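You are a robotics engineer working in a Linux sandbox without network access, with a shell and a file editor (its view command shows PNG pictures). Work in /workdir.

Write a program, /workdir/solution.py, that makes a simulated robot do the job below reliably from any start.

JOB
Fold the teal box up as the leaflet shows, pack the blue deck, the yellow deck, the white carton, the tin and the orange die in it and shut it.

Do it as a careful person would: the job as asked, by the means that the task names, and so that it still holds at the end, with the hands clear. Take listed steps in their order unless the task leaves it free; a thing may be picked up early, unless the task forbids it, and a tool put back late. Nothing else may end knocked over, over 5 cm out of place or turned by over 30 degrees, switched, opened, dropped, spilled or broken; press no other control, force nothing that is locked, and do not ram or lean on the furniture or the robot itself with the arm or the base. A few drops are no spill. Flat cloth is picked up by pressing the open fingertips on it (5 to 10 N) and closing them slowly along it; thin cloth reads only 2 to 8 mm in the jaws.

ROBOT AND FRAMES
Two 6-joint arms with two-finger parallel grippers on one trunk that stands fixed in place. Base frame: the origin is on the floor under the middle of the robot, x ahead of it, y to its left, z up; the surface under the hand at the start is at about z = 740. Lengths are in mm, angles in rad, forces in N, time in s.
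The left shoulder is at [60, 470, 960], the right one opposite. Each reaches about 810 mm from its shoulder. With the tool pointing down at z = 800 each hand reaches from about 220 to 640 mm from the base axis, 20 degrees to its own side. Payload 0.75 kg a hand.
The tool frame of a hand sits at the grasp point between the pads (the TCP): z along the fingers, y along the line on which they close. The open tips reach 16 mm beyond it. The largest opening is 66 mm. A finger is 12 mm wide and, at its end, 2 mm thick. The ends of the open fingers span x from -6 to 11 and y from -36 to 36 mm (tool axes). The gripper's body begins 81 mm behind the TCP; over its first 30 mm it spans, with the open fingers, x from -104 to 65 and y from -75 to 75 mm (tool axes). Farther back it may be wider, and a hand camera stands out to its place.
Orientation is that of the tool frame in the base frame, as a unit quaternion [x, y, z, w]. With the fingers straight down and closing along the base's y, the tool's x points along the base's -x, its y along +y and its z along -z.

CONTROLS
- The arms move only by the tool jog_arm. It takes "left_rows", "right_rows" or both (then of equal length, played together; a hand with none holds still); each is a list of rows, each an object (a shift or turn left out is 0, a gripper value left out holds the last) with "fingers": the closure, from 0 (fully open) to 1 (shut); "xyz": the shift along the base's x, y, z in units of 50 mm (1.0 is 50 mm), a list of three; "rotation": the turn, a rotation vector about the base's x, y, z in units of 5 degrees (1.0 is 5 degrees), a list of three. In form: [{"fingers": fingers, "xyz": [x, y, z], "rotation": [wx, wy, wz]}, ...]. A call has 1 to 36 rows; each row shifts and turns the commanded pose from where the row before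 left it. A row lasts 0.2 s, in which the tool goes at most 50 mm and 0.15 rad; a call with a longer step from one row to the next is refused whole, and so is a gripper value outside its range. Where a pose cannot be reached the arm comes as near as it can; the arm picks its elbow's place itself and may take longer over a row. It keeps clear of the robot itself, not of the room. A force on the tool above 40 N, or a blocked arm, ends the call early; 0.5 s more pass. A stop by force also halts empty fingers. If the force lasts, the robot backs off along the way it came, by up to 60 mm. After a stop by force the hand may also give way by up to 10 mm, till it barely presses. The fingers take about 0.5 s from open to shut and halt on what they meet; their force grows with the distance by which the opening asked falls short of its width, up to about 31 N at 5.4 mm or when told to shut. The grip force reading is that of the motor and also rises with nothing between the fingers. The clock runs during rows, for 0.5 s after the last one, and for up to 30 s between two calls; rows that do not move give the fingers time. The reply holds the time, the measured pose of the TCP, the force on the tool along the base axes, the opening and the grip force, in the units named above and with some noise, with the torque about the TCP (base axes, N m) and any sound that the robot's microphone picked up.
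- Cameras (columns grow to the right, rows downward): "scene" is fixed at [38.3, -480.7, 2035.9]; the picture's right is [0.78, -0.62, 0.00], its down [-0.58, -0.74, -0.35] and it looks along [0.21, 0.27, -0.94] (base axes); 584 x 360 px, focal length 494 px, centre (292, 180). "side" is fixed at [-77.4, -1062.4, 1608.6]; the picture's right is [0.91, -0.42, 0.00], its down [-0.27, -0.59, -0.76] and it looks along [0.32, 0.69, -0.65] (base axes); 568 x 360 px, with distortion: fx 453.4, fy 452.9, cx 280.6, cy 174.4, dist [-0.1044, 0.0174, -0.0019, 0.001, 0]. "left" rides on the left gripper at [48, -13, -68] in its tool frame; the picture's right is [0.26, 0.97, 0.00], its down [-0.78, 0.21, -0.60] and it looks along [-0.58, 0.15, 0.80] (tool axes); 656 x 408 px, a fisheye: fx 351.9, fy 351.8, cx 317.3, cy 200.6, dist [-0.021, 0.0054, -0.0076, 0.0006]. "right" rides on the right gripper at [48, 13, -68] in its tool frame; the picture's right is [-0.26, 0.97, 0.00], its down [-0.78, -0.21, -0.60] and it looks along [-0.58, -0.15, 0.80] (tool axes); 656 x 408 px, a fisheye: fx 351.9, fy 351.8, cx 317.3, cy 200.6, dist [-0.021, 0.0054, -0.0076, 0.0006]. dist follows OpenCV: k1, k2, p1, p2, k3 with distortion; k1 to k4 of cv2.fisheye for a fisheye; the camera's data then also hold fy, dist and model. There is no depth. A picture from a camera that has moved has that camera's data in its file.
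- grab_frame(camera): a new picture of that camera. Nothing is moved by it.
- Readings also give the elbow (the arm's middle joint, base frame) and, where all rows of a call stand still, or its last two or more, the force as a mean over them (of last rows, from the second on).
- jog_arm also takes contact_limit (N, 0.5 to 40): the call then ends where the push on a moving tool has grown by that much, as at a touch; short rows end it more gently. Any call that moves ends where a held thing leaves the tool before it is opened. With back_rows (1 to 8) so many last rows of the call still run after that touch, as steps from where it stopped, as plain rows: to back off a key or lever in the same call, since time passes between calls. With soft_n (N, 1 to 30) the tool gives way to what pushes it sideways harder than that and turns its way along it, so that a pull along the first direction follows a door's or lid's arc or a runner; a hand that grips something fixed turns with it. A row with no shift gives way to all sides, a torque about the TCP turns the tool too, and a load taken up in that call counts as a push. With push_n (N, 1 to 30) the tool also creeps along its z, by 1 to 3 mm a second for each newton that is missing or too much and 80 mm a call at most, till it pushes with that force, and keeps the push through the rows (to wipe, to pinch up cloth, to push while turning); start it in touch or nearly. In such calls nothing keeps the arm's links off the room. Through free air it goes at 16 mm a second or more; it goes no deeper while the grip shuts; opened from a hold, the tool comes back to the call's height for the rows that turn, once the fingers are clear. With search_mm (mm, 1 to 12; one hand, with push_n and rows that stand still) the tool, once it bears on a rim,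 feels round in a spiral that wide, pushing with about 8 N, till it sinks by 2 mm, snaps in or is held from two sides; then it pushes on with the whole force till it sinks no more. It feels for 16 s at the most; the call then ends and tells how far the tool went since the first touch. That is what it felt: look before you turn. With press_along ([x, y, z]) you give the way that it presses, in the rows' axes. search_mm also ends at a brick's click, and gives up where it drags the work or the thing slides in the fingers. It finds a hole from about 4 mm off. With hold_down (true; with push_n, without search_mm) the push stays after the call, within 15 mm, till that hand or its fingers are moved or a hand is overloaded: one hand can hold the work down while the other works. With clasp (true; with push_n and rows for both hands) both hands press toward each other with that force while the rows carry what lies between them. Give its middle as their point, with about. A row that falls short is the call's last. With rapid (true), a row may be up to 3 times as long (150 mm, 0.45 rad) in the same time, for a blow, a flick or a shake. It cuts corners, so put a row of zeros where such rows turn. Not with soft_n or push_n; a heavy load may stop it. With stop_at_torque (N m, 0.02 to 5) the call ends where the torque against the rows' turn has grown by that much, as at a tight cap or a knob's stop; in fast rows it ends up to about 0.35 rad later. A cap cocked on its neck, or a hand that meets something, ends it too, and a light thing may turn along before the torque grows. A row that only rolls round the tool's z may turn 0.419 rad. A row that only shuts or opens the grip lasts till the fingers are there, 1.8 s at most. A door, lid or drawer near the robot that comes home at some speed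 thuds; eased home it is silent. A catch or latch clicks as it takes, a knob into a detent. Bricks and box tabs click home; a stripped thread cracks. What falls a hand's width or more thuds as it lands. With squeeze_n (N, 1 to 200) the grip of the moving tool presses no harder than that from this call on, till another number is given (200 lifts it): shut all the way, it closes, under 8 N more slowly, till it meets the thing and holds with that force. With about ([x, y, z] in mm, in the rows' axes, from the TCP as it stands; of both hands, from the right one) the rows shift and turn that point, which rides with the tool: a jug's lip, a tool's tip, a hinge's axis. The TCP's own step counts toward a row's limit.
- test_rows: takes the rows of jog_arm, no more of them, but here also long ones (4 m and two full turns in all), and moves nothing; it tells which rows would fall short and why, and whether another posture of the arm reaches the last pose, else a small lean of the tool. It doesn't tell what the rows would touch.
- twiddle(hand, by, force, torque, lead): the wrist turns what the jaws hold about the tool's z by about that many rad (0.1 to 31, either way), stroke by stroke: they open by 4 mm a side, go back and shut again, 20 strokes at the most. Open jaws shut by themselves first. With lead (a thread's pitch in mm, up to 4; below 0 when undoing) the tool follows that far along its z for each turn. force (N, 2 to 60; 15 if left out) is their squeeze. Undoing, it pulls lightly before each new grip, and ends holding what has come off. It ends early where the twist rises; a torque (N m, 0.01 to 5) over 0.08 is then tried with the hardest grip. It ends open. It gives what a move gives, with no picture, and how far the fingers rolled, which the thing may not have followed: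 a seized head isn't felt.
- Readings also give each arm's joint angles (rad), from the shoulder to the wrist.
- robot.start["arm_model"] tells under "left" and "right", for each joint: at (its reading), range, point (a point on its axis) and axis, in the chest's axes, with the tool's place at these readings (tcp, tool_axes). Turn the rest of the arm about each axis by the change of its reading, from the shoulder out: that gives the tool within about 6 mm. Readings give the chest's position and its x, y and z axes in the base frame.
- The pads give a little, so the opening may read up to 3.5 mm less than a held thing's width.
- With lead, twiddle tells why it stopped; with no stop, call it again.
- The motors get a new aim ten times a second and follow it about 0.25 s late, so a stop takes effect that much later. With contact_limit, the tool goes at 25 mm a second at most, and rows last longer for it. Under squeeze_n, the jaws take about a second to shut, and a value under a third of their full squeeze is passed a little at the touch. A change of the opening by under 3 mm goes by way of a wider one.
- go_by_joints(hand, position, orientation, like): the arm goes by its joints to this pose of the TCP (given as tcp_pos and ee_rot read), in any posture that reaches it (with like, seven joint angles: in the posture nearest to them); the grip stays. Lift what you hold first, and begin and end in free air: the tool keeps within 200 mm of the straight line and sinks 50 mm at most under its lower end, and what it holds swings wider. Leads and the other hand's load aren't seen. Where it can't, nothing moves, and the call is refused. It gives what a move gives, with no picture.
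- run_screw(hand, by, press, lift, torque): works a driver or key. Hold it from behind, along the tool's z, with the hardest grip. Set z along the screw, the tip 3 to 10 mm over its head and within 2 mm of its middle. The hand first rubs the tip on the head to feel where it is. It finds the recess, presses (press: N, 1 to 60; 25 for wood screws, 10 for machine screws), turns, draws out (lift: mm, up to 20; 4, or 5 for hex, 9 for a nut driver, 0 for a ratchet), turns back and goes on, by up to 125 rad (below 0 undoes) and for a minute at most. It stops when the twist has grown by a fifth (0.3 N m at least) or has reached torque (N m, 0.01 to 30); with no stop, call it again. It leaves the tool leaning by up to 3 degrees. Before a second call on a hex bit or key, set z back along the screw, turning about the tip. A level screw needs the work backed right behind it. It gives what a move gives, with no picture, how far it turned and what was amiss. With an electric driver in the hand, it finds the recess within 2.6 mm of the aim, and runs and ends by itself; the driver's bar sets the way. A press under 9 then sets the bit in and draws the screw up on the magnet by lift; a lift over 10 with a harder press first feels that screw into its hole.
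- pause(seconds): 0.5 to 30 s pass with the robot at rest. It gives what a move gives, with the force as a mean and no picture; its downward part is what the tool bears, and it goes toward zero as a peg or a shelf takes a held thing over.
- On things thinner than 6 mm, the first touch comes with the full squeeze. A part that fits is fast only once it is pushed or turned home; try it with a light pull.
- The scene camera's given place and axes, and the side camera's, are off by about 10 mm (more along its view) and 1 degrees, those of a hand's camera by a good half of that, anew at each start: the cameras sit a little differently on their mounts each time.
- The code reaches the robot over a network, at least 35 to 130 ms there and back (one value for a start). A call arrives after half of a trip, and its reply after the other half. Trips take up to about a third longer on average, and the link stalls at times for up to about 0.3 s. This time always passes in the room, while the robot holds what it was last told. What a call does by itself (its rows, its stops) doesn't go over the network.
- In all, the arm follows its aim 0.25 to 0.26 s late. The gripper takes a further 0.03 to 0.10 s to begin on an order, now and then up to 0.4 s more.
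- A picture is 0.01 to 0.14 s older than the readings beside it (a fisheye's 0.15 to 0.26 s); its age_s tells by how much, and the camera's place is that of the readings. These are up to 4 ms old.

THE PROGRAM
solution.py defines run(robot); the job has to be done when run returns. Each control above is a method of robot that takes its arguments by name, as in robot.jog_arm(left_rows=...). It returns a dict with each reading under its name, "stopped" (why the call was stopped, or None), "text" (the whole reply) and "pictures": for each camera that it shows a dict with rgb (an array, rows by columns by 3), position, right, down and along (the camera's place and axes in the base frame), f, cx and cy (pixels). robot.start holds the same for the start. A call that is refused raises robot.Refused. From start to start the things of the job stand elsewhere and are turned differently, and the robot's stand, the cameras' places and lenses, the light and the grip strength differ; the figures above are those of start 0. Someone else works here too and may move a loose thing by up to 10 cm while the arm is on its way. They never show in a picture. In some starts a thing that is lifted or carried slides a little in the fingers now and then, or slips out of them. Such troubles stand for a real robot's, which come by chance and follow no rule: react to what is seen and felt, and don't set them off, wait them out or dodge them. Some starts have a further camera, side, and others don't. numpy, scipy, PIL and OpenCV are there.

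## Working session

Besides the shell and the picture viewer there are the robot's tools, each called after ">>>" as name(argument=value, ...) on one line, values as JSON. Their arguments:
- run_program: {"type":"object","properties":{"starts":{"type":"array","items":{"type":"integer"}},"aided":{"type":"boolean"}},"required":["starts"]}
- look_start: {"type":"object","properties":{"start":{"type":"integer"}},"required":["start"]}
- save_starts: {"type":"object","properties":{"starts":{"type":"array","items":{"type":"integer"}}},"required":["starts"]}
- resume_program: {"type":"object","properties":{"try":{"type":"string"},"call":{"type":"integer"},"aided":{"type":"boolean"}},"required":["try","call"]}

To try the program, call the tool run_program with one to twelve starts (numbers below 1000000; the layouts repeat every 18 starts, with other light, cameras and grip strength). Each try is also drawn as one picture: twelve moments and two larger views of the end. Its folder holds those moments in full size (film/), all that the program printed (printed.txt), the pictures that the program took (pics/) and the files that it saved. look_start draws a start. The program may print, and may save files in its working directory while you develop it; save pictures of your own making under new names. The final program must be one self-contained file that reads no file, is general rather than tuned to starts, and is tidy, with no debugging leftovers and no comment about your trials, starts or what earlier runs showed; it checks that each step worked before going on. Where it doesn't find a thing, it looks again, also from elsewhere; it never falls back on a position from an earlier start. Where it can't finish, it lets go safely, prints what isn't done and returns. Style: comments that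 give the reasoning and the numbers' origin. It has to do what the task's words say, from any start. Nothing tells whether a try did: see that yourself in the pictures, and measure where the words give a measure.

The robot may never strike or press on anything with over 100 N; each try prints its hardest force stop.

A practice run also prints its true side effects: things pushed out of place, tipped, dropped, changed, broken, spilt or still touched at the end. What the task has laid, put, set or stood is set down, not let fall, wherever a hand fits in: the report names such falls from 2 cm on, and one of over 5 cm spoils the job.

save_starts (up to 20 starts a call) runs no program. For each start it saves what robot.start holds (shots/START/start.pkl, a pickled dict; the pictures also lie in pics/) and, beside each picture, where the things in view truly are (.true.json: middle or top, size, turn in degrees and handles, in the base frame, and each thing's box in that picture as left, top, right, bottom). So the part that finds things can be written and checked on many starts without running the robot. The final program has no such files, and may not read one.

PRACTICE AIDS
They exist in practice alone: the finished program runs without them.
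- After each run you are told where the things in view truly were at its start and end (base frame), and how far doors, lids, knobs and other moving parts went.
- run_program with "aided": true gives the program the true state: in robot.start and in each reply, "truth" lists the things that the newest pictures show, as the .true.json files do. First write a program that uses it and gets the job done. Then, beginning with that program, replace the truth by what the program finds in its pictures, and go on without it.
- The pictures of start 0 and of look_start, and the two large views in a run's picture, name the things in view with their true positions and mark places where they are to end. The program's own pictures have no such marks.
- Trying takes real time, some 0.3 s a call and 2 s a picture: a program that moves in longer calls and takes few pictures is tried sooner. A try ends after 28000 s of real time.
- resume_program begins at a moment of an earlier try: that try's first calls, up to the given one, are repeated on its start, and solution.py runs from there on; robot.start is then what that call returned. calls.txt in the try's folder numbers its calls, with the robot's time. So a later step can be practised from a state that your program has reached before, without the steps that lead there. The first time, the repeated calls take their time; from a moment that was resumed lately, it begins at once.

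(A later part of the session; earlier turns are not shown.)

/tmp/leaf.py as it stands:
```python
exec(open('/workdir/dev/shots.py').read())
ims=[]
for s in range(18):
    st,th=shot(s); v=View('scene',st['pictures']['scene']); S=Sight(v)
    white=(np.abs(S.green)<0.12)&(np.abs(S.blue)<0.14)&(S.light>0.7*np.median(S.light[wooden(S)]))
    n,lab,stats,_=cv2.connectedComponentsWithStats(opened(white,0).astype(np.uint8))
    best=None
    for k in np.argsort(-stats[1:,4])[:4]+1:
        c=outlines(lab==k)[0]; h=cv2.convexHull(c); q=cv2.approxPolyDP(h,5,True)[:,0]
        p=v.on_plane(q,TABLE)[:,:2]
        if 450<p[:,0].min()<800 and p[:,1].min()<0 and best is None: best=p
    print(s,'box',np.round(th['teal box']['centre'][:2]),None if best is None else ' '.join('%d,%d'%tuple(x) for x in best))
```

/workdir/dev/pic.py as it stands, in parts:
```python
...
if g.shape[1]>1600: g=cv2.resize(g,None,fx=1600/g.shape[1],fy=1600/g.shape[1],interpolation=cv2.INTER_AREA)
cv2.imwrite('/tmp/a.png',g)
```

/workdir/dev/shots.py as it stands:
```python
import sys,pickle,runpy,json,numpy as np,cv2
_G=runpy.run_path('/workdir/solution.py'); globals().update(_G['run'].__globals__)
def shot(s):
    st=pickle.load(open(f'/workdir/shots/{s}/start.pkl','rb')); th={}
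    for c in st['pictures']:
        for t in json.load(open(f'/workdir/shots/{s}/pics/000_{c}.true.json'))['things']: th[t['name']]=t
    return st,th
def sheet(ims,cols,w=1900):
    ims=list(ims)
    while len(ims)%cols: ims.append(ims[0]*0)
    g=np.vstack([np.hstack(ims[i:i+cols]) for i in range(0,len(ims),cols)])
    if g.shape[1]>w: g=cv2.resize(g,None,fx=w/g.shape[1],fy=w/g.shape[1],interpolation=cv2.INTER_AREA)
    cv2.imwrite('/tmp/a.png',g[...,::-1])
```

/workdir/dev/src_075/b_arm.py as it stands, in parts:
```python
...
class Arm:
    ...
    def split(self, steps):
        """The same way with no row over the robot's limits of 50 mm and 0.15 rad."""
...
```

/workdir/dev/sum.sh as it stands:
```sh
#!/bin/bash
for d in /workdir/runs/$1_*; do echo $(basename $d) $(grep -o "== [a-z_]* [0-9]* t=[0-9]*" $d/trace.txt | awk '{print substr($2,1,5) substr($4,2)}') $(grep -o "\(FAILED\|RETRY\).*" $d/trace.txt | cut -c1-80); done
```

>>> run_program(starts=[1086,1097,1100,1103,1113,1130,1150,1162,1174,1188,1215,1236], aided=true)

```text
start 1086: the program ran to its end; ended at 1195 s after 424 calls; force stops 1, the hardest at 40 N; side effects: none; picture: runs/076_start1086/film.png
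truly, at the start (base frame, mm): teal box middle [324.0, -101.0, 741.0], turned -179.0 degrees; blue deck middle [464.0, 252.0, 758.0], turned -83.0 degrees; teal box inside top [324.0, -103.0, 743.0], turned -179.0 degrees; yellow deck middle [470.0, 157.0, 758.0], turned -90.0 degrees; white carton middle [370.0, 150.0, 762.0], turned -81.0 degrees; tin middle [364.0, 246.0, 761.0], turned -86.0 degrees; orange die middle [277.0, 192.0, 761.0], turned -72.0 degrees; red parts board middle [372.0, 198.0, 744.0], turned -86.0 degrees; teal box front wall middle [322.0, 2.0, 741.0], turned to -0.0 degrees (shut 90.0, open 0.0); teal box left side middle [442.0, -99.0, 741.0], turned to 0.0 degrees (shut 90.0, open 0.0); teal box wall top middle [322.0, 27.0, 741.0], turned to -0.0 degrees (shut 90.0, open 0.0); teal box back wall middle [325.0, -204.0, 741.0], turned to -0.0 degrees (shut 90.0, open 0.0); teal box left front ear middle [440.0, 6.0, 741.0], turned to -0.0 degrees (shut 90.0, open 0.0); teal box inner wall middle [322.0, 51.0, 741.0], turned to 0.0 degrees (shut 90.0, open 0.0); teal box right side middle [206.0, -103.0, 741.0], turned to 0.0 degrees (shut 90.0, open 0.0); teal box left back ear middle [443.0, -202.0, 741.0], turned to 0.0 degrees (shut 90.0, open 0.0)
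truly, at the end (base frame, mm): teal box middle [348.0, -59.0, 741.0], turned 180.0 degrees; blue deck middle [388.0, -98.0, 752.0], turned 180.0 degrees; teal box inside top [348.0, -61.0, 743.0], turned 180.0 degrees; yellow deck middle [316.0, -98.0, 752.0], turned 180.0 degrees; white carton middle [402.0, -26.0, 756.0], turned 179.0 degrees; tin middle [300.0, -32.0, 755.0], turned -116.0 degrees; orange die middle [352.0, -33.0, 755.0], turned -91.0 degrees; yellow t-shirt middle [606.0, -590.0, 776.0]; blue wash tub middle [599.0, -595.0, 762.0], turned 92.0 degrees; red t-shirt middle [590.0, 424.0, 776.0]; white wash tub middle [598.0, 428.0, 762.0], turned 90.0 degrees
truly, parts that move: teal box front wall turns from 90 (shut) to 0 (open) degrees: -0 at the start, -0 to 91.5 on the way, 89.4 at the end; teal box left side turns from 90 (shut) to 0 (open) degrees: 0 at the start, 0 to 140.7 on the way, 89.2 at the end; teal box wall top turns from 90 (shut) to 0 (open) degrees: -0 at the start, -0 to 97.2 on the way, 81.8 at the end; teal box back wall turns from 90 (shut) to 0 (open) degrees: -0 at the start, -1.5 to 90.7 on the way, 87.4 at the end; teal box left front ear turns from 90 (shut) to 0 (open) degrees: -0 at the start, -9.5 to 137.5 on the way, 90.9 at the end; teal box inner wall turns from 90 (shut) to 0 (open) degrees: 0 at the start, 0 to 109.1 on the way, 97.1 at the end; teal box right side turns from 90 (shut) to 0 (open) degrees: 0 at the start, 0 to 139.8 on the way, 89.3 at the end; teal box left back ear turns from 90 (shut) to 0 (open) degrees: 0 at the start, -9.8 to 146.7 on the way, 89.9 at the end

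start 1097: the program ran to its end; ended at 1208 s after 427 calls; force stops 0; side effects: none; picture: runs/076_start1097/film.png
truly, at the start (base frame, mm): teal box middle [326.0, -163.0, 741.0], turned 176.0 degrees; blue deck middle [493.0, 206.0, 758.0], turned -87.0 degrees; teal box inside top [326.0, -165.0, 743.0], turned 176.0 degrees; yellow deck middle [493.0, 110.0, 758.0], turned -94.0 degrees; white carton middle [393.0, 110.0, 762.0], turned -85.0 degrees; tin middle [393.0, 206.0, 761.0], turned -90.0 degrees; orange die middle [303.0, 158.0, 761.0], turned -76.0 degrees; red parts board middle [398.0, 158.0, 744.0], turned -90.0 degrees; teal box front wall middle [333.0, -60.0, 741.0], turned to -0.0 degrees (shut 90.0, open 0.0); teal box wall top middle [335.0, -35.0, 741.0], turned to -0.0 degrees (shut 90.0, open 0.0); teal box inner wall middle [337.0, -11.0, 741.0], turned to 0.0 degrees (shut 90.0, open 0.0); teal box left side middle [444.0, -172.0, 741.0], turned to 0.0 degrees (shut 90.0, open 0.0); teal box right side middle [208.0, -155.0, 741.0], turned to 0.0 degrees (shut 90.0, open 0.0); teal box left front ear middle [451.0, -67.0, 741.0], turned to -0.0 degrees (shut 90.0, open 0.0); teal box back wall middle [318.0, -266.0, 741.0], turned to -0.0 degrees (shut 90.0, open 0.0); teal box right front ear middle [216.0, -50.0, 741.0], turned to -0.0 degrees (shut 90.0, open 0.0)
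truly, at the end (base frame, mm): teal box middle [346.0, -56.0, 741.0], turned -180.0 degrees; blue deck middle [385.0, -94.0, 752.0], turned 180.0 degrees; teal box inside top [346.0, -58.0, 743.0], turned -180.0 degrees; yellow deck middle [315.0, -92.0, 752.0], turned -179.0 degrees; white carton middle [396.0, -27.0, 756.0], turned 180.0 degrees; tin middle [302.0, -31.0, 755.0], turned -118.0 degrees; orange die middle [349.0, -31.0, 755.0], turned -89.0 degrees; yellow t-shirt middle [656.0, -634.0, 776.0]; blue wash tub middle [648.0, -638.0, 762.0], turned 90.0 degrees
truly, parts that move: teal box front wall turns from 90 (shut) to 0 (open) degrees: -0 at the start, -0 to 91.5 on the way, 89.4 at the end; teal box wall top turns from 90 (shut) to 0 (open) degrees: -0 at the start, -0 to 96.7 on the way, 80.9 at the end; teal box inner wall turns from 90 (shut) to 0 (open) degrees: 0 at the start, 0 to 110.2 on the way, 98 at the end; teal box left side turns from 90 (shut) to 0 (open) degrees: 0 at the start, 0 to 139.8 on the way, 89 at the end; teal box right side turns from 90 (shut) to 0 (open) degrees: 0 at the start, 0 to 138.8 on the way, 88.9 at the end; teal box left front ear turns from 90 (shut) to 0 (open) degrees: -0 at the start, -7.7 to 131.2 on the way, 89.5 at the end; teal box back wall turns from 90 (shut) to 0 (open) degrees: -0 at the start, -1.2 to 90.8 on the way, 90.4 at the end; teal box right front ear turns from 90 (shut) to 0 (open) degrees: -0 at the start, -8 to 131.6 on the way, 89.5 at the end

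start 1100: the program ran to its end; ended at 1243 s after 433 calls; force stops 1, the hardest at 40 N; side effects: none; picture: runs/076_start1100/film.png
truly, at the start (base frame, mm): teal box middle [419.0, -180.0, 741.0], turned 177.0 degrees; blue deck middle [484.0, 151.0, 758.0], turned -87.0 degrees; teal box inside top [418.0, -182.0, 743.0], turned 177.0 degrees; yellow deck middle [483.0, 55.0, 758.0], turned -94.0 degrees; white carton middle [383.0, 56.0, 762.0], turned -85.0 degrees; tin middle [384.0, 152.0, 761.0], turned -90.0 degrees; orange die middle [293.0, 104.0, 761.0], turned -76.0 degrees; teal box right side middle [301.0, -174.0, 741.0], turned to 0.0 degrees (shut 90.0, open 0.0); teal box right front ear middle [306.0, -69.0, 741.0], turned to -0.0 degrees (shut 90.0, open 0.0); red parts board middle [388.0, 104.0, 744.0], turned -90.0 degrees; teal box front wall middle [424.0, -77.0, 741.0], turned to -0.0 degrees (shut 90.0, open 0.0); teal box wall top middle [425.0, -52.0, 741.0], turned to -0.0 degrees (shut 90.0, open 0.0); teal box inner wall middle [427.0, -28.0, 741.0], turned to 0.0 degrees (shut 90.0, open 0.0); teal box right back ear middle [295.0, -276.0, 741.0], turned to 0.0 degrees (shut 90.0, open 0.0); teal box back wall middle [413.0, -283.0, 741.0], turned to -0.0 degrees (shut 90.0, open 0.0); teal box left side middle [537.0, -187.0, 741.0], turned to 0.0 degrees (shut 90.0, open 0.0)
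truly, at the end (base frame, mm): teal box middle [349.0, -100.0, 741.0], turned -179.0 degrees; teal box inside top [349.0, -101.0, 743.0], turned -179.0 degrees; white carton middle [400.0, -66.0, 756.0], turned 1.0 degrees; tin middle [301.0, -69.0, 755.0], turned -120.0 degrees; orange die middle [352.0, -71.0, 755.0], turned -89.0 degrees; yellow t-shirt middle [656.0, -684.0, 776.0]; blue wash tub middle [648.0, -688.0, 762.0], turned 90.0 degrees
truly, parts that move: teal box right side turns from 90 (shut) to 0 (open) degrees: 0 at the start, 0 to 140 on the way, 89.5 at the end; teal box right front ear turns from 90 (shut) to 0 (open) degrees: -0 at the start, -9.4 to 136.9 on the way, 89.5 at the end; teal box front wall turns from 90 (shut) to 0 (open) degrees: -0 at the start, -0 to 91.5 on the way, 89.4 at the end; teal box wall top turns from 90 (shut) to 0 (open) degrees: -0 at the start, -0.1 to 97.2 on the way, 81.5 at the end; teal box inner wall turns from 90 (shut) to 0 (open) degrees: 0 at the start, 0 to 110 on the way, 97.5 at the end; teal box right back ear turns from 90 (shut) to 0 (open) degrees: 0 at the start, -9.3 to 151.3 on the way, 90 at the end; teal box back wall turns from 90 (shut) to 0 (open) degrees: -0 at the start, -1.5 to 90.7 on the way, 87.4 at the end; teal box left side turns from 90 (shut) to 0 (open) degrees: 0 at the start, 0 to 140.4 on the way, 89.5 at the end

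start 1103: the program ran to its end; ended at 1287 s after 449 calls; force stops 0; side effects: none; picture: runs/076_start1103/film.png
truly, at the start (base frame, mm): teal box middle [368.0, -314.0, 741.0], turned -178.0 degrees; blue deck middle [468.0, -48.0, 758.0], turned -175.0 degrees; teal box inside top [368.0, -316.0, 743.0], turned -178.0 degrees; yellow deck middle [372.0, -52.0, 758.0], turned 178.0 degrees; white carton middle [368.0, 48.0, 762.0], turned -173.0 degrees; tin middle [464.0, 52.0, 761.0], turned -178.0 degrees; orange die middle [412.0, 140.0, 761.0], turned -164.0 degrees; teal box front wall middle [364.0, -211.0, 741.0], turned to -0.0 degrees (shut 90.0, open 0.0); teal box back wall middle [372.0, -417.0, 741.0], turned to -0.0 degrees (shut 90.0, open 0.0); teal box left side middle [486.0, -309.0, 741.0], turned to 0.0 degrees (shut 90.0, open 0.0); teal box right side middle [250.0, -319.0, 741.0], turned to 0.0 degrees (shut 90.0, open 0.0); teal box wall top middle [363.0, -186.0, 741.0], turned to -0.0 degrees (shut 90.0, open 0.0); teal box inner wall middle [362.0, -162.0, 741.0], turned to 0.0 degrees (shut 90.0, open 0.0); red parts board middle [416.0, 45.0, 744.0], turned -178.0 degrees; teal box left front ear middle [481.0, -204.0, 741.0], turned to -0.0 degrees (shut 90.0, open 0.0); teal box right front ear middle [246.0, -214.0, 741.0], turned to -0.0 degrees (shut 90.0, open 0.0)
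truly, at the end (base frame, mm): teal box middle [358.0, -207.0, 741.0], turned -179.0 degrees; blue deck middle [398.0, -243.0, 752.0], turned -179.0 degrees; teal box inside top [358.0, -208.0, 743.0], turned -179.0 degrees; yellow deck middle [322.0, -240.0, 752.0], turned -178.0 degrees; white carton middle [410.0, -176.0, 756.0], turned -180.0 degrees; tin middle [314.0, -177.0, 755.0], turned 150.0 degrees; orange die middle [363.0, -181.0, 755.0], turned -180.0 degrees; teal box right back ear middle [287.0, -286.0, 763.0], turned to 89.4 degrees (shut 90.0, open 0.0); teal box back wall middle [359.0, -289.0, 763.0], turned to 87.4 degrees (shut 90.0, open 0.0); teal box left back ear middle [432.0, -284.0, 763.0], turned to 89.5 degrees (shut 90.0, open 0.0); teal box lid middle [358.0, -213.0, 785.0], turned to 92.1 degrees (shut 90.0, open 0.0); teal box right lid wing middle [266.0, -212.0, 769.0], turned to 90.5 degrees (shut 90.0, open 0.0); teal box right side middle [261.0, -208.0, 763.0], turned to 89.1 degrees (shut 90.0, open 0.0)
truly, parts that move: teal box front wall turns from 90 (shut) to 0 (open) degrees: -0 at the start, -0 to 91.5 on the way, 89.4 at the end; teal box back wall turns from 90 (shut) to 0 (open) degrees: -0 at the start, -1.4 to 90.8 on the way, 87.4 at the end; teal box left side turns from 90 (shut) to 0 (open) degrees: 0 at the start, 0 to 140.3 on the way, 89 at the end; teal box right side turns from 90 (shut) to 0 (open) degrees: 0 at the start, 0 to 139.6 on the way, 89.1 at the end; teal box wall top turns from 90 (shut) to 0 (open) degrees: -0 at the start, -0.1 to 96.9 on the way, 82.2 at the end; teal box inner wall turns from 90 (shut) to 0 (open) degrees: 0 at the start, -0.1 to 108.8 on the way, 96.8 at the end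; teal box left front ear turns from 90 (shut) to 0 (open) degrees: -0 at the start, -8.7 to 131.3 on the way, 89.5 at the end; teal box right front ear turns from 90 (shut) to 0 (open) degrees: -0 at the start, -7.2 to 136.7 on the way, 89.5 at the end

start 1113: the program ran to its end; ended at 1171 s after 412 calls; force stops 0; side effects: none; picture: runs/076_start1113/film.png
truly, at the start (base frame, mm): teal box middle [356.0, -189.0, 741.0], turned 145.0 degrees; blue deck middle [301.0, 286.0, 758.0], turned 4.0 degrees; teal box inside top [355.0, -190.0, 743.0], turned 145.0 degrees; yellow deck middle [397.0, 288.0, 758.0], turned -3.0 degrees; white carton middle [399.0, 188.0, 762.0], turned 6.0 degrees; tin middle [303.0, 186.0, 761.0], turned 1.0 degrees; orange die middle [353.0, 97.0, 761.0], turned 15.0 degrees; teal box right front ear middle [319.0, -35.0, 741.0], turned to 0.0 degrees (shut 90.0, open 0.0); teal box front wall middle [415.0, -104.0, 741.0], turned to -0.0 degrees (shut 90.0, open 0.0); teal box wall top middle [429.0, -83.0, 741.0], turned to -0.0 degrees (shut 90.0, open 0.0); teal box inner wall middle [443.0, -63.0, 741.0], turned to 0.0 degrees (shut 90.0, open 0.0); teal box right side middle [259.0, -122.0, 741.0], turned to 0.0 degrees (shut 90.0, open 0.0); red parts board middle [351.0, 192.0, 744.0], turned 1.0 degrees; teal box left front ear middle [513.0, -169.0, 741.0], turned to -0.0 degrees (shut 90.0, open 0.0); teal box right back ear middle [201.0, -206.0, 741.0], turned to 0.0 degrees (shut 90.0, open 0.0); teal box back wall middle [298.0, -274.0, 741.0], turned to -0.0 degrees (shut 90.0, open 0.0)
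truly, at the end (base frame, mm): teal box middle [344.0, -55.0, 741.0], turned -180.0 degrees; blue deck middle [384.0, -93.0, 752.0], turned -1.0 degrees; teal box inside top [344.0, -57.0, 743.0], turned -180.0 degrees; yellow deck middle [310.0, -89.0, 752.0], turned 0.0 degrees; white carton middle [394.0, -24.0, 756.0], turned 0.0 degrees; tin middle [300.0, -28.0, 755.0], turned -28.0 degrees; orange die middle [349.0, -32.0, 755.0], turned 1.0 degrees; yellow t-shirt middle [656.0, -634.0, 776.0]; blue wash tub middle [648.0, -638.0, 762.0], turned 90.0 degrees
truly, parts that move: teal box right front ear turns from 90 (shut) to 0 (open) degrees: 0 at the start, -9.3 to 135.6 on the way, 89.5 at the end; teal box front wall turns from 90 (shut) to 0 (open) degrees: -0 at the start, -0 to 91.4 on the way, 89.4 at the end; teal box wall top turns from 90 (shut) to 0 (open) degrees: -0 at the start, -0 to 96.1 on the way, 80.8 at the end; teal box inner wall turns from 90 (shut) to 0 (open) degrees: 0 at the start, 0 to 108.9 on the way, 98.1 at the end; teal box right side turns from 90 (shut) to 0 (open) degrees: 0 at the start, 0 to 139.1 on the way, 89.5 at the end; teal box left front ear turns from 90 (shut) to 0 (open) degrees: -0 at the start, -6.9 to 131.7 on the way, 90.9 at the end; teal box right back ear turns from 90 (shut) to 0 (open) degrees: 0 at the start, -9.3 to 155.7 on the way, 89.3 at the end; teal box back wall turns from 90 (shut) to 0 (open) degrees: -0 at the start, -1.2 to 90.8 on the way, 86.8 at the end

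start 1130: the program ran to its end; ended at 1189 s after 415 calls; force stops 0; side effects: none; picture: runs/076_start1130/film.png
truly, at the start (base frame, mm): teal box middle [361.0, -93.0, 741.0], turned 158.0 degrees; blue deck middle [501.0, 298.0, 758.0], turned -88.0 degrees; teal box inside top [360.0, -94.0, 743.0], turned 158.0 degrees; yellow deck middle [498.0, 202.0, 758.0], turned -95.0 degrees; white carton middle [398.0, 204.0, 762.0], turned -86.0 degrees; tin middle [401.0, 300.0, 761.0], turned -91.0 degrees; orange die middle [310.0, 255.0, 761.0], turned -77.0 degrees; teal box front wall middle [399.0, 3.0, 741.0], turned to -0.0 degrees (shut 90.0, open 0.0); teal box wall top middle [409.0, 26.0, 741.0], turned to -0.0 degrees (shut 90.0, open 0.0); teal box right front ear middle [291.0, 49.0, 741.0], turned to -0.0 degrees (shut 90.0, open 0.0); teal box inner wall middle [418.0, 49.0, 741.0], turned to 0.0 degrees (shut 90.0, open 0.0); red parts board middle [404.0, 252.0, 744.0], turned -91.0 degrees; teal box right side middle [251.0, -49.0, 741.0], turned to 0.0 degrees (shut 90.0, open 0.0); teal box left front ear middle [510.0, -39.0, 741.0], turned to -0.0 degrees (shut 90.0, open 0.0); teal box left side middle [470.0, -137.0, 741.0], turned to 0.0 degrees (shut 90.0, open 0.0); teal box back wall middle [322.0, -189.0, 741.0], turned to -0.0 degrees (shut 90.0, open 0.0)
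truly, at the end (base frame, mm): teal box middle [352.0, -66.0, 741.0], turned -179.0 degrees; blue deck middle [394.0, -106.0, 752.0], turned -178.0 degrees; teal box inside top [352.0, -68.0, 743.0], turned -179.0 degrees; yellow deck middle [322.0, -104.0, 752.0], turned -179.0 degrees; white carton middle [407.0, -35.0, 756.0], turned 179.0 degrees; orange die middle [356.0, -42.0, 755.0], turned -89.0 degrees; red t-shirt middle [640.0, 474.0, 776.0]; red parts board middle [404.0, 252.0, 744.0], turned -91.0 degrees; white wash tub middle [648.0, 478.0, 762.0], turned 90.0 degrees; yellow t-shirt middle [691.0, -539.0, 776.0]
truly, parts that move: teal box front wall turns from 90 (shut) to 0 (open) degrees: -0 at the start, -0 to 91.3 on the way, 89.4 at the end; teal box wall top turns from 90 (shut) to 0 (open) degrees: -0 at the start, -0 to 96.7 on the way, 81.2 at the end; teal box right front ear turns from 90 (shut) to 0 (open) degrees: -0 at the start, -7.5 to 132 on the way, 89.5 at the end; teal box inner wall turns from 90 (shut) to 0 (open) degrees: 0 at the start, 0 to 108.7 on the way, 97.7 at the end; teal box right side turns from 90 (shut) to 0 (open) degrees: 0 at the start, 0 to 139.7 on the way, 89.1 at the end; teal box left front ear turns from 90 (shut) to 0 (open) degrees: -0 at the start, -8.9 to 128.8 on the way, 89.5 at the end; teal box left side turns from 90 (shut) to 0 (open) degrees: 0 at the start, 0 to 140.4 on the way, 89.1 at the end; teal box back wall turns from 90 (shut) to 0 (open) degrees: -0 at the start, -1.2 to 90.7 on the way, 90.1 at the end

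start 1150: the program ran to its end; ended at 1166 s after 401 calls; force stops 0; side effects: none; picture: runs/076_start1150/film.png
truly, at the start (base frame, mm): teal box middle [492.0, -250.0, 741.0], turned -160.0 degrees; blue deck middle [593.0, 156.0, 758.0], turned -87.0 degrees; teal box inside top [493.0, -251.0, 743.0], turned -160.0 degrees; yellow deck middle [593.0, 60.0, 758.0], turned -94.0 degrees; white carton middle [493.0, 60.0, 762.0], turned -85.0 degrees; tin middle [493.0, 156.0, 761.0], turned -90.0 degrees; orange die middle [403.0, 108.0, 761.0], turned -76.0 degrees; teal box right front ear middle [345.0, -191.0, 741.0], turned to -0.0 degrees (shut 90.0, open 0.0); teal box wall top middle [449.0, -129.0, 741.0], turned to -0.0 degrees (shut 90.0, open 0.0); teal box inner wall middle [440.0, -106.0, 741.0], turned to 0.0 degrees (shut 90.0, open 0.0); teal box front wall middle [457.0, -152.0, 741.0], turned to -0.0 degrees (shut 90.0, open 0.0); teal box right side middle [381.0, -290.0, 741.0], turned to 0.0 degrees (shut 90.0, open 0.0); teal box left front ear middle [567.0, -110.0, 741.0], turned to -0.0 degrees (shut 90.0, open 0.0); red parts board middle [498.0, 108.0, 744.0], turned -90.0 degrees; teal box left side middle [603.0, -209.0, 741.0], turned to 0.0 degrees (shut 90.0, open 0.0); teal box right back ear middle [416.0, -386.0, 741.0], turned to 0.0 degrees (shut 90.0, open 0.0)
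truly, at the end (base frame, mm): teal box middle [350.0, -86.0, 741.0], turned 179.0 degrees; blue deck middle [390.0, -127.0, 752.0], turned 179.0 degrees; teal box inside top [350.0, -87.0, 743.0], turned 179.0 degrees; yellow deck middle [316.0, -126.0, 752.0], turned 177.0 degrees; white carton middle [403.0, -61.0, 756.0], turned 178.0 degrees; tin middle [306.0, -54.0, 755.0], turned -119.0 degrees; orange die middle [355.0, -60.0, 755.0], turned -92.0 degrees
truly, parts that move: teal box right front ear turns from 90 (shut) to 0 (open) degrees: -0 at the start, -8.3 to 138.5 on the way, 89.5 at the end; teal box wall top turns from 90 (shut) to 0 (open) degrees: -0 at the start, -0.1 to 96.9 on the way, 81.1 at the end; teal box inner wall turns from 90 (shut) to 0 (open) degrees: 0 at the start, 0 to 109.6 on the way, 97.9 at the end; teal box front wall turns from 90 (shut) to 0 (open) degrees: -0 at the start, -0 to 91.5 on the way, 89.4 at the end; teal box right side turns from 90 (shut) to 0 (open) degrees: 0 at the start, 0 to 139.5 on the way, 89 at the end; teal box left front ear turns from 90 (shut) to 0 (open) degrees: -0 at the start, -9.9 to 128.1 on the way, 90.9 at the end; teal box left side turns from 90 (shut) to 0 (open) degrees: 0 at the start, 0 to 140.8 on the way, 89 at the end; teal box right back ear turns from 90 (shut) to 0 (open) degrees: 0 at the start, -8.3 to 153.5 on the way, 89.3 at the end

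start 1162: the program ran to its end; ended at 1314 s after 460 calls; force stops 1, the hardest at 40 N; side effects: none; picture: runs/076_start1162/film.png
truly, at the start (base frame, mm): teal box middle [450.0, -134.0, 741.0], turned -172.0 degrees; blue deck middle [593.0, 206.0, 758.0], turned -87.0 degrees; teal box inside top [451.0, -136.0, 743.0], turned -172.0 degrees; yellow deck middle [593.0, 110.0, 758.0], turned -94.0 degrees; white carton middle [493.0, 110.0, 762.0], turned -85.0 degrees; tin middle [493.0, 206.0, 761.0], turned -90.0 degrees; orange die middle [403.0, 158.0, 761.0], turned -76.0 degrees; red parts board middle [498.0, 158.0, 744.0], turned -90.0 degrees; teal box right side middle [333.0, -152.0, 741.0], turned to 0.0 degrees (shut 90.0, open 0.0); teal box right front ear middle [318.0, -47.0, 741.0], turned to -0.0 degrees (shut 90.0, open 0.0); teal box right back ear middle [348.0, -253.0, 741.0], turned to 0.0 degrees (shut 90.0, open 0.0); teal box front wall middle [435.0, -32.0, 741.0], turned to -0.0 degrees (shut 90.0, open 0.0); teal box wall top middle [432.0, -8.0, 741.0], turned to -0.0 degrees (shut 90.0, open 0.0); teal box inner wall middle [428.0, 17.0, 741.0], turned to 0.0 degrees (shut 90.0, open 0.0); teal box back wall middle [465.0, -237.0, 741.0], turned to -0.0 degrees (shut 90.0, open 0.0); teal box right lid wing middle [373.0, -352.0, 741.0], turned to 0.0 degrees (shut 90.0, open 0.0)
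truly, at the end (base frame, mm): teal box middle [348.0, -65.0, 741.0], turned -180.0 degrees; blue deck middle [391.0, -105.0, 752.0], turned -179.0 degrees; teal box inside top [348.0, -66.0, 743.0], turned -180.0 degrees; yellow deck middle [317.0, -104.0, 752.0], turned -180.0 degrees; white carton middle [399.0, -36.0, 756.0], turned 179.0 degrees; tin middle [302.0, -36.0, 755.0], turned -119.0 degrees; orange die middle [353.0, -42.0, 755.0], turned -90.0 degrees
truly, parts that move: teal box right side turns from 90 (shut) to 0 (open) degrees: 0 at the start, 0 to 139.9 on the way, 89.5 at the end; teal box right front ear turns from 90 (shut) to 0 (open) degrees: -0 at the start, -8.7 to 137 on the way, 89.5 at the end; teal box right back ear turns from 90 (shut) to 0 (open) degrees: 0 at the start, -8.7 to 155.7 on the way, 90 at the end; teal box front wall turns from 90 (shut) to 0 (open) degrees: -0 at the start, -0 to 91.5 on the way, 89.4 at the end; teal box wall top turns from 90 (shut) to 0 (open) degrees: -0 at the start, -0.1 to 97.4 on the way, 80.7 at the end; teal box inner wall turns from 90 (shut) to 0 (open) degrees: 0 at the start, 0 to 108.9 on the way, 98.2 at the end; teal box back wall turns from 90 (shut) to 0 (open) degrees: -0 at the start, -1.1 to 90.7 on the way, 90.4 at the end; teal box right lid wing turns from 90 (shut) to 0 (open) degrees: 0 at the start, 0 to 160.9 on the way, 87.4 at the end

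start 1174: the program ran to its end; ended at 1259 s after 430 calls; force stops 1, the hardest at 40 N; side effects: none; picture: runs/076_start1174/film.png
truly, at the start (base frame, mm): teal box middle [440.0, -49.0, 741.0], turned -162.0 degrees; blue deck middle [593.0, 306.0, 758.0], turned -87.0 degrees; teal box inside top [441.0, -50.0, 743.0], turned -162.0 degrees; yellow deck middle [593.0, 210.0, 758.0], turned -94.0 degrees; white carton middle [493.0, 210.0, 762.0], turned -85.0 degrees; tin middle [493.0, 306.0, 761.0], turned -90.0 degrees; orange die middle [403.0, 258.0, 761.0], turned -76.0 degrees; teal box right side middle [328.0, -84.0, 741.0], turned to 0.0 degrees (shut 90.0, open 0.0); teal box right front ear middle [296.0, 16.0, 741.0], turned to -0.0 degrees (shut 90.0, open 0.0); teal box front wall middle [409.0, 50.0, 741.0], turned to -0.0 degrees (shut 90.0, open 0.0); teal box right back ear middle [359.0, -182.0, 741.0], turned to 0.0 degrees (shut 90.0, open 0.0); teal box wall top middle [402.0, 74.0, 741.0], turned to -0.0 degrees (shut 90.0, open 0.0); teal box inner wall middle [394.0, 97.0, 741.0], turned to 0.0 degrees (shut 90.0, open 0.0); teal box back wall middle [472.0, -147.0, 741.0], turned to -0.0 degrees (shut 90.0, open 0.0); red parts board middle [498.0, 258.0, 744.0], turned -90.0 degrees; teal box left side middle [553.0, -13.0, 741.0], turned to 0.0 degrees (shut 90.0, open 0.0)
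truly, at the end (base frame, mm): teal box middle [351.0, -60.0, 741.0], turned 179.0 degrees; blue deck middle [389.0, -98.0, 752.0], turned 179.0 degrees; teal box inside top [351.0, -62.0, 743.0], turned 179.0 degrees; yellow deck middle [317.0, -96.0, 752.0], turned 179.0 degrees; white carton middle [402.0, -26.0, 756.0], turned 179.0 degrees; tin middle [305.0, -31.0, 755.0], turned -120.0 degrees; orange die middle [354.0, -35.0, 755.0], turned -92.0 degrees
truly, parts that move: teal box right side turns from 90 (shut) to 0 (open) degrees: 0 at the start, 0 to 139.5 on the way, 89.2 at the end; teal box right front ear turns from 90 (shut) to 0 (open) degrees: -0 at the start, -7.7 to 135.3 on the way, 89.5 at the end; teal box front wall turns from 90 (shut) to 0 (open) degrees: -0 at the start, -0 to 91.5 on the way, 89.4 at the end; teal box right back ear turns from 90 (shut) to 0 (open) degrees: 0 at the start, -7.7 to 155.6 on the way, 89.4 at the end; teal box wall top turns from 90 (shut) to 0 (open) degrees: -0 at the start, -0.1 to 96.9 on the way, 81.9 at the end; teal box inner wall turns from 90 (shut) to 0 (open) degrees: 0 at the start, 0 to 108.3 on the way, 97.1 at the end; teal box back wall turns from 90 (shut) to 0 (open) degrees: -0 at the start, -1.3 to 90.8 on the way, 87.9 at the end; teal box left side turns from 90 (shut) to 0 (open) degrees: 0 at the start, 0 to 140.9 on the way, 89.2 at the end

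start 1188: the program ran to its end; ended at 1215 s after 415 calls; force stops 0; side effects: none; picture: runs/076_start1188/film.png
truly, at the start (base frame, mm): teal box middle [360.0, -231.0, 741.0], turned -180.0 degrees; blue deck middle [529.0, 149.0, 758.0], turned -88.0 degrees; teal box inside top [360.0, -233.0, 743.0], turned -180.0 degrees; yellow deck middle [528.0, 53.0, 758.0], turned -95.0 degrees; white carton middle [428.0, 54.0, 762.0], turned -86.0 degrees; tin middle [429.0, 150.0, 761.0], turned -91.0 degrees; orange die middle [338.0, 103.0, 761.0], turned -77.0 degrees; red parts board middle [433.0, 102.0, 744.0], turned -91.0 degrees; teal box front wall middle [360.0, -128.0, 741.0], turned to -0.0 degrees (shut 90.0, open 0.0); teal box wall top middle [360.0, -103.0, 741.0], turned to -0.0 degrees (shut 90.0, open 0.0); teal box right front ear middle [242.0, -126.0, 741.0], turned to -0.0 degrees (shut 90.0, open 0.0); teal box inner wall middle [360.0, -79.0, 741.0], turned to 0.0 degrees (shut 90.0, open 0.0); teal box right side middle [242.0, -231.0, 741.0], turned to 0.0 degrees (shut 90.0, open 0.0); teal box left front ear middle [478.0, -126.0, 741.0], turned to -0.0 degrees (shut 90.0, open 0.0); teal box back wall middle [360.0, -335.0, 741.0], turned to -0.0 degrees (shut 90.0, open 0.0); teal box left side middle [478.0, -231.0, 741.0], turned to 0.0 degrees (shut 90.0, open 0.0)
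truly, at the end (base frame, mm): teal box middle [351.0, -97.0, 741.0], turned -179.0 degrees; blue deck middle [392.0, -136.0, 752.0], turned -179.0 degrees; teal box inside top [351.0, -99.0, 743.0], turned -179.0 degrees; yellow deck middle [318.0, -137.0, 752.0], turned 180.0 degrees; white carton middle [406.0, -69.0, 756.0], turned 179.0 degrees; tin middle [306.0, -67.0, 755.0], turned -120.0 degrees; orange die middle [356.0, -73.0, 755.0], turned -89.0 degrees
truly, parts that move: teal box front wall turns from 90 (shut) to 0 (open) degrees: -0 at the start, -0 to 91.4 on the way, 89.4 at the end; teal box wall top turns from 90 (shut) to 0 (open) degrees: -0 at the start, -0.1 to 96.8 on the way, 82.1 at the end; teal box right front ear turns from 90 (shut) to 0 (open) degrees: -0 at the start, -11.9 to 137.7 on the way, 89.5 at the end; teal box inner wall turns from 90 (shut) to 0 (open) degrees: 0 at the start, 0 to 108.5 on the way, 96.8 at the end; teal box right side turns from 90 (shut) to 0 (open) degrees: 0 at the start, 0 to 140.4 on the way, 89.1 at the end; teal box left front ear turns from 90 (shut) to 0 (open) degrees: -0 at the start, -9.9 to 119.8 on the way, 90.9 at the end; teal box back wall turns from 90 (shut) to 0 (open) degrees: -0 at the start, -1.2 to 90.7 on the way, 90 at the end; teal box left side turns from 90 (shut) to 0 (open) degrees: 0 at the start, 0 to 140.8 on the way, 89 at the end

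start 1215: the program ran to its end; ended at 1220 s after 432 calls; force stops 0; side effects: none; picture: runs/076_start1215/film.png
truly, at the start (base frame, mm): teal box middle [399.0, -182.0, 741.0], turned -162.0 degrees; blue deck middle [493.0, 206.0, 758.0], turned -87.0 degrees; teal box inside top [399.0, -184.0, 743.0], turned -162.0 degrees; yellow deck middle [493.0, 110.0, 758.0], turned -94.0 degrees; white carton middle [393.0, 110.0, 762.0], turned -85.0 degrees; tin middle [393.0, 206.0, 761.0], turned -90.0 degrees; orange die middle [303.0, 158.0, 761.0], turned -76.0 degrees; teal box front wall middle [368.0, -84.0, 741.0], turned to -0.0 degrees (shut 90.0, open 0.0); teal box wall top middle [360.0, -60.0, 741.0], turned to -0.0 degrees (shut 90.0, open 0.0); teal box inner wall middle [353.0, -37.0, 741.0], turned to 0.0 degrees (shut 90.0, open 0.0); teal box right front ear middle [255.0, -118.0, 741.0], turned to -0.0 degrees (shut 90.0, open 0.0); teal box right side middle [286.0, -218.0, 741.0], turned to 0.0 degrees (shut 90.0, open 0.0); teal box left front ear middle [480.0, -46.0, 741.0], turned to -0.0 degrees (shut 90.0, open 0.0); red t-shirt middle [640.0, 374.0, 776.0]; red parts board middle [398.0, 158.0, 744.0], turned -90.0 degrees; teal box left side middle [512.0, -147.0, 741.0], turned to 0.0 degrees (shut 90.0, open 0.0)
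truly, at the end (base frame, mm): teal box middle [341.0, -57.0, 741.0], turned -179.0 degrees; blue deck middle [381.0, -96.0, 752.0], turned -177.0 degrees; teal box inside top [341.0, -59.0, 743.0], turned -179.0 degrees; yellow deck middle [309.0, -92.0, 752.0], turned -178.0 degrees; white carton middle [393.0, -26.0, 756.0], turned -178.0 degrees; orange die middle [345.0, -32.0, 755.0], turned -89.0 degrees; yellow t-shirt middle [656.0, -634.0, 776.0]; blue wash tub middle [648.0, -638.0, 762.0], turned 90.0 degrees
truly, parts that move: teal box front wall turns from 90 (shut) to 0 (open) degrees: -0 at the start, -0 to 91.5 on the way, 89.4 at the end; teal box wall top turns from 90 (shut) to 0 (open) degrees: -0 at the start, -0 to 97.9 on the way, 81.5 at the end; teal box inner wall turns from 90 (shut) to 0 (open) degrees: 0 at the start, 0 to 108.8 on the way, 97.5 at the end; teal box right front ear turns from 90 (shut) to 0 (open) degrees: -0 at the start, -7.3 to 137.8 on the way, 89.5 at the end; teal box right side turns from 90 (shut) to 0 (open) degrees: 0 at the start, 0 to 138.4 on the way, 89.2 at the end; teal box left front ear turns from 90 (shut) to 0 (open) degrees: -0 at the start, -7.9 to 135.8 on the way, 90.6 at the end; teal box left side turns from 90 (shut) to 0 (open) degrees: 0 at the start, 0 to 139.9 on the way, 89.2 at the end; teal box right lid wing turns from 90 (shut) to 0 (open) degrees: 0 at the start, -0.7 to 158.1 on the way, 89.5 at the end

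start 1236: the program ran to its end; ended at 1164 s after 412 calls; force stops 2, the hardest at 40 N; side effects: none; picture: runs/076_start1236/film.png
truly, at the start (base frame, mm): teal box middle [396.0, -99.0, 741.0], turned 171.0 degrees; blue deck middle [479.0, 252.0, 758.0], turned -84.0 degrees; teal box inside top [396.0, -101.0, 743.0], turned 171.0 degrees; yellow deck middle [485.0, 157.0, 758.0], turned -91.0 degrees; white carton middle [385.0, 151.0, 762.0], turned -82.0 degrees; tin middle [379.0, 247.0, 761.0], turned -87.0 degrees; orange die middle [292.0, 193.0, 761.0], turned -73.0 degrees; teal box right side middle [279.0, -81.0, 741.0], turned to 0.0 degrees (shut 90.0, open 0.0); teal box right front ear middle [295.0, 23.0, 741.0], turned to -0.0 degrees (shut 90.0, open 0.0); teal box front wall middle [411.0, 3.0, 741.0], turned to -0.0 degrees (shut 90.0, open 0.0); teal box right back ear middle [264.0, -183.0, 741.0], turned to 0.0 degrees (shut 90.0, open 0.0); teal box wall top middle [415.0, 28.0, 741.0], turned to -0.0 degrees (shut 90.0, open 0.0); teal box inner wall middle [419.0, 52.0, 741.0], turned to 0.0 degrees (shut 90.0, open 0.0); red t-shirt middle [640.0, 424.0, 776.0]; teal box back wall middle [381.0, -201.0, 741.0], turned to -0.0 degrees (shut 90.0, open 0.0); red parts board middle [387.0, 199.0, 744.0], turned -87.0 degrees
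truly, at the end (base frame, mm): teal box middle [355.0, -59.0, 741.0], turned -179.0 degrees; blue deck middle [395.0, -99.0, 752.0], turned -177.0 degrees; teal box inside top [355.0, -61.0, 743.0], turned -179.0 degrees; yellow deck middle [325.0, -97.0, 752.0], turned -180.0 degrees; white carton middle [407.0, -27.0, 756.0], turned 180.0 degrees; tin middle [306.0, -32.0, 755.0], turned -114.0 degrees; orange die middle [358.0, -35.0, 755.0], turned -87.0 degrees; yellow t-shirt middle [660.0, -587.0, 776.0]; blue wash tub middle [655.0, -591.0, 762.0], turned 89.0 degrees; red t-shirt middle [640.0, 424.0, 776.0]; white wash tub middle [648.0, 428.0, 762.0], turned 90.0 degrees
truly, parts that move: teal box right side turns from 90 (shut) to 0 (open) degrees: 0 at the start, 0 to 138.6 on the way, 89.2 at the end; teal box right front ear turns from 90 (shut) to 0 (open) degrees: -0 at the start, -5.9 to 139.4 on the way, 89.5 at the end; teal box front wall turns from 90 (shut) to 0 (open) degrees: -0 at the start, -0 to 91.5 on the way, 89.4 at the end; teal box right back ear turns from 90 (shut) to 0 (open) degrees: 0 at the start, -6.1 to 154.7 on the way, 89.9 at the end; teal box wall top turns from 90 (shut) to 0 (open) degrees: -0 at the start, -0 to 97.7 on the way, 81.8 at the end; teal box inner wall turns from 90 (shut) to 0 (open) degrees: 0 at the start, 0 to 108.6 on the way, 97.1 at the end; teal box back wall turns from 90 (shut) to 0 (open) degrees: -0 at the start, -1.1 to 90.7 on the way, 87.7 at the end; teal box lid flap turns from 90 (shut) to 0 (open) degrees: 0 at the start, -13.5 to 108.9 on the way, 86.5 at the end
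```

```bash
cd /workdir; dev/sum.sh 076; python3 dev/leaf.py '076_*'; for d in runs/076_*; do echo $d $(grep -c BLIND $d/trace.txt) blind; grep '!!' $d/trace.txt | grep -v "heard\|held thing" | cut -c1-150; done; cat > dev/ends.py <<'EOF'
# the end views of a batch side by side: ends.py NNN
import sys,glob,cv2,numpy as np,os
ims=[]
for d in sorted(glob.glob('/workdir/runs/%s_*'%sys.argv[1]),key=lambda r:int(r.split('start')[1])):
    fs=[f for f in sorted(glob.glob(d+'/pics/*left.png'),key=lambda f:int(os.path.basename(f).split('_')[0]))]
    im=cv2.imread(fs[-1]); im=(255*(im/255.)**.7).astype(np.uint8)[20:340,110:530].copy(); cv2.putText(im,d.split('start')[1],(4,24),0,.8,(255,255,255),2); ims.append(im)
while len(ims)%4: ims.append(ims[0]*0)
cv2.imwrite('/tmp/a.png',np.vstack([np.hstack(ims[i:i+4]) for i in range(0,len(ims),4)]))
EOF
python3 dev/ends.py 076; ls runs/076_start1086 runs/076_start1086/film
```

```text
076_start1086 calib=56 make_=56 side_=347 ears=495 front=618 back_=689 raise=741 wings=950 flap=980 set_d=994 pack=1100 shut=1180 finis=1195
076_start1097 calib=58 make_=58 side_=331 ears=495 front=608 back_=683 raise=736 wings=921 flap=950 set_d=965 pack=1099 shut=1192 finis=1207
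076_start1100 calib=59 make_=59 side_=362 ears=520 front=646 back_=723 raise=781 wings=958 flap=989 set_d=1004 pack=1141 shut=1227 finis=1242
076_start1103 calib=57 make_=84 side_=355 ears=509 front=614 back_=683 raise=742 wings=952 flap=984 set_d=999 pack=1113 shut=1207 finis=1287
076_start1113 calib=55 make_=55 side_=295 ears=473 front=588 back_=661 raise=716 wings=897 flap=925 set_d=940 pack=1066 shut=1154 finis=1171
076_start1130 calib=55 make_=55 side_=301 ears=468 front=585 back_=663 raise=719 wings=929 flap=959 set_d=973 pack=1094 shut=1174 finis=1189
076_start1150 calib=59 make_=59 side_=314 ears=470 front=593 back_=669 raise=725 wings=903 flap=931 set_d=946 pack=1062 shut=1150 finis=1165
076_start1162 calib=56 make_=56 side_=416 ears=572 front=699 back_=777 raise=831 wings=1019 flap=1049 set_d=1063 pack=1214 shut=1298 finis=1313
076_start1174 calib=56 make_=56 side_=427 ears=582 front=693 back_=764 raise=817 wings=996 flap=1027 set_d=1041 pack=1159 shut=1244 finis=1258
076_start1188 calib=54 make_=54 side_=377 ears=529 front=645 back_=718 raise=771 wings=945 flap=975 set_d=991 pack=1112 shut=1199 finis=1215
076_start1215 calib=54 make_=54 side_=313 ears=501 front=615 back_=690 raise=743 wings=921 flap=979 set_d=994 pack=1119 shut=1205 finis=1220
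076_start1236 calib=55 make_=55 side_=325 ears=476 front=583 back_=654 raise=707 wings=888 flap=918 set_d=932 pack=1057 shut=1148 finis=1164
0 076_start1188 
2 076_start1100 
4 076_start1174 
5 076_start1103 
6 076_start1086 side_walls:11(46r) ears:11(150r) front_wall:13(168r) back_ears:19(230r) wings:24(262r)
9 076_start1215 
10 076_start1162 
12 076_start1236 
14 076_start1130 
15 076_start1113 side_walls:36(68r) ears:13(124r) back_ears:42(214r)
16 076_start1150 
17 076_start1097 side_walls:2(49r) ears:-10(140r) back_ears:24(226r) pack:39(346l)
runs/076_start1086 1 blind
.10/5 b12/9   !! 97 row 3 (right): force on tool passed its limit at 40 N (readings are fr
runs/076_start1097 0 blind
runs/076_start1100 0 blind
.13/3 b9/8   !! 89 row 3 (right): force on tool passed its limit at 40 N (readings are fr
runs/076_start1103 3 blind
runs/076_start1113 0 blind
runs/076_start1130 0 blind
runs/076_start1150 0 blind
runs/076_start1162 2 blind
  !! 84 row 5 (right): force on tool passed its limit at 40 N (readings are fr
runs/076_start1174 0 blind
firm .14/4 .12/3   !! 56 row 6 (right): force on tool passed its limit at 40 N (readings are fr
runs/076_start1188 0 blind
runs/076_start1215 0 blind
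runs/076_start1236 1 blind
firm .15/2 .13/4   !! 45 row 1 (right): force on tool passed its limit at 40 N (readings are fr
.13/4 b10/7   !! 93 row 3 (right): force on tool passed its limit at 40 N (readings are fr
runs/076_start1086:
calls.txt
ck_back_ears.pkl
ck_calibrate.pkl
ck_ears.pkl
ck_finish.pkl
ck_flap.pkl
ck_front_wall.pkl
ck_make_room.pkl
ck_pack.pkl
ck_raise_lid.pkl
ck_set_down.pkl
ck_shut.pkl
ck_side_walls.pkl
ck_wings.pkl
film
film.png
log.pkl
pics
printed.txt
solution.py
trace.txt

runs/076_start1086/film:
00_0s.png
01_32s.png
02_75s.png
03_128s.png
04_183s.png
05_267s.png
06_422s.png
07_592s.png
08_736s.png
09_863s.png
10_1067s.png
11_1195s.png
```

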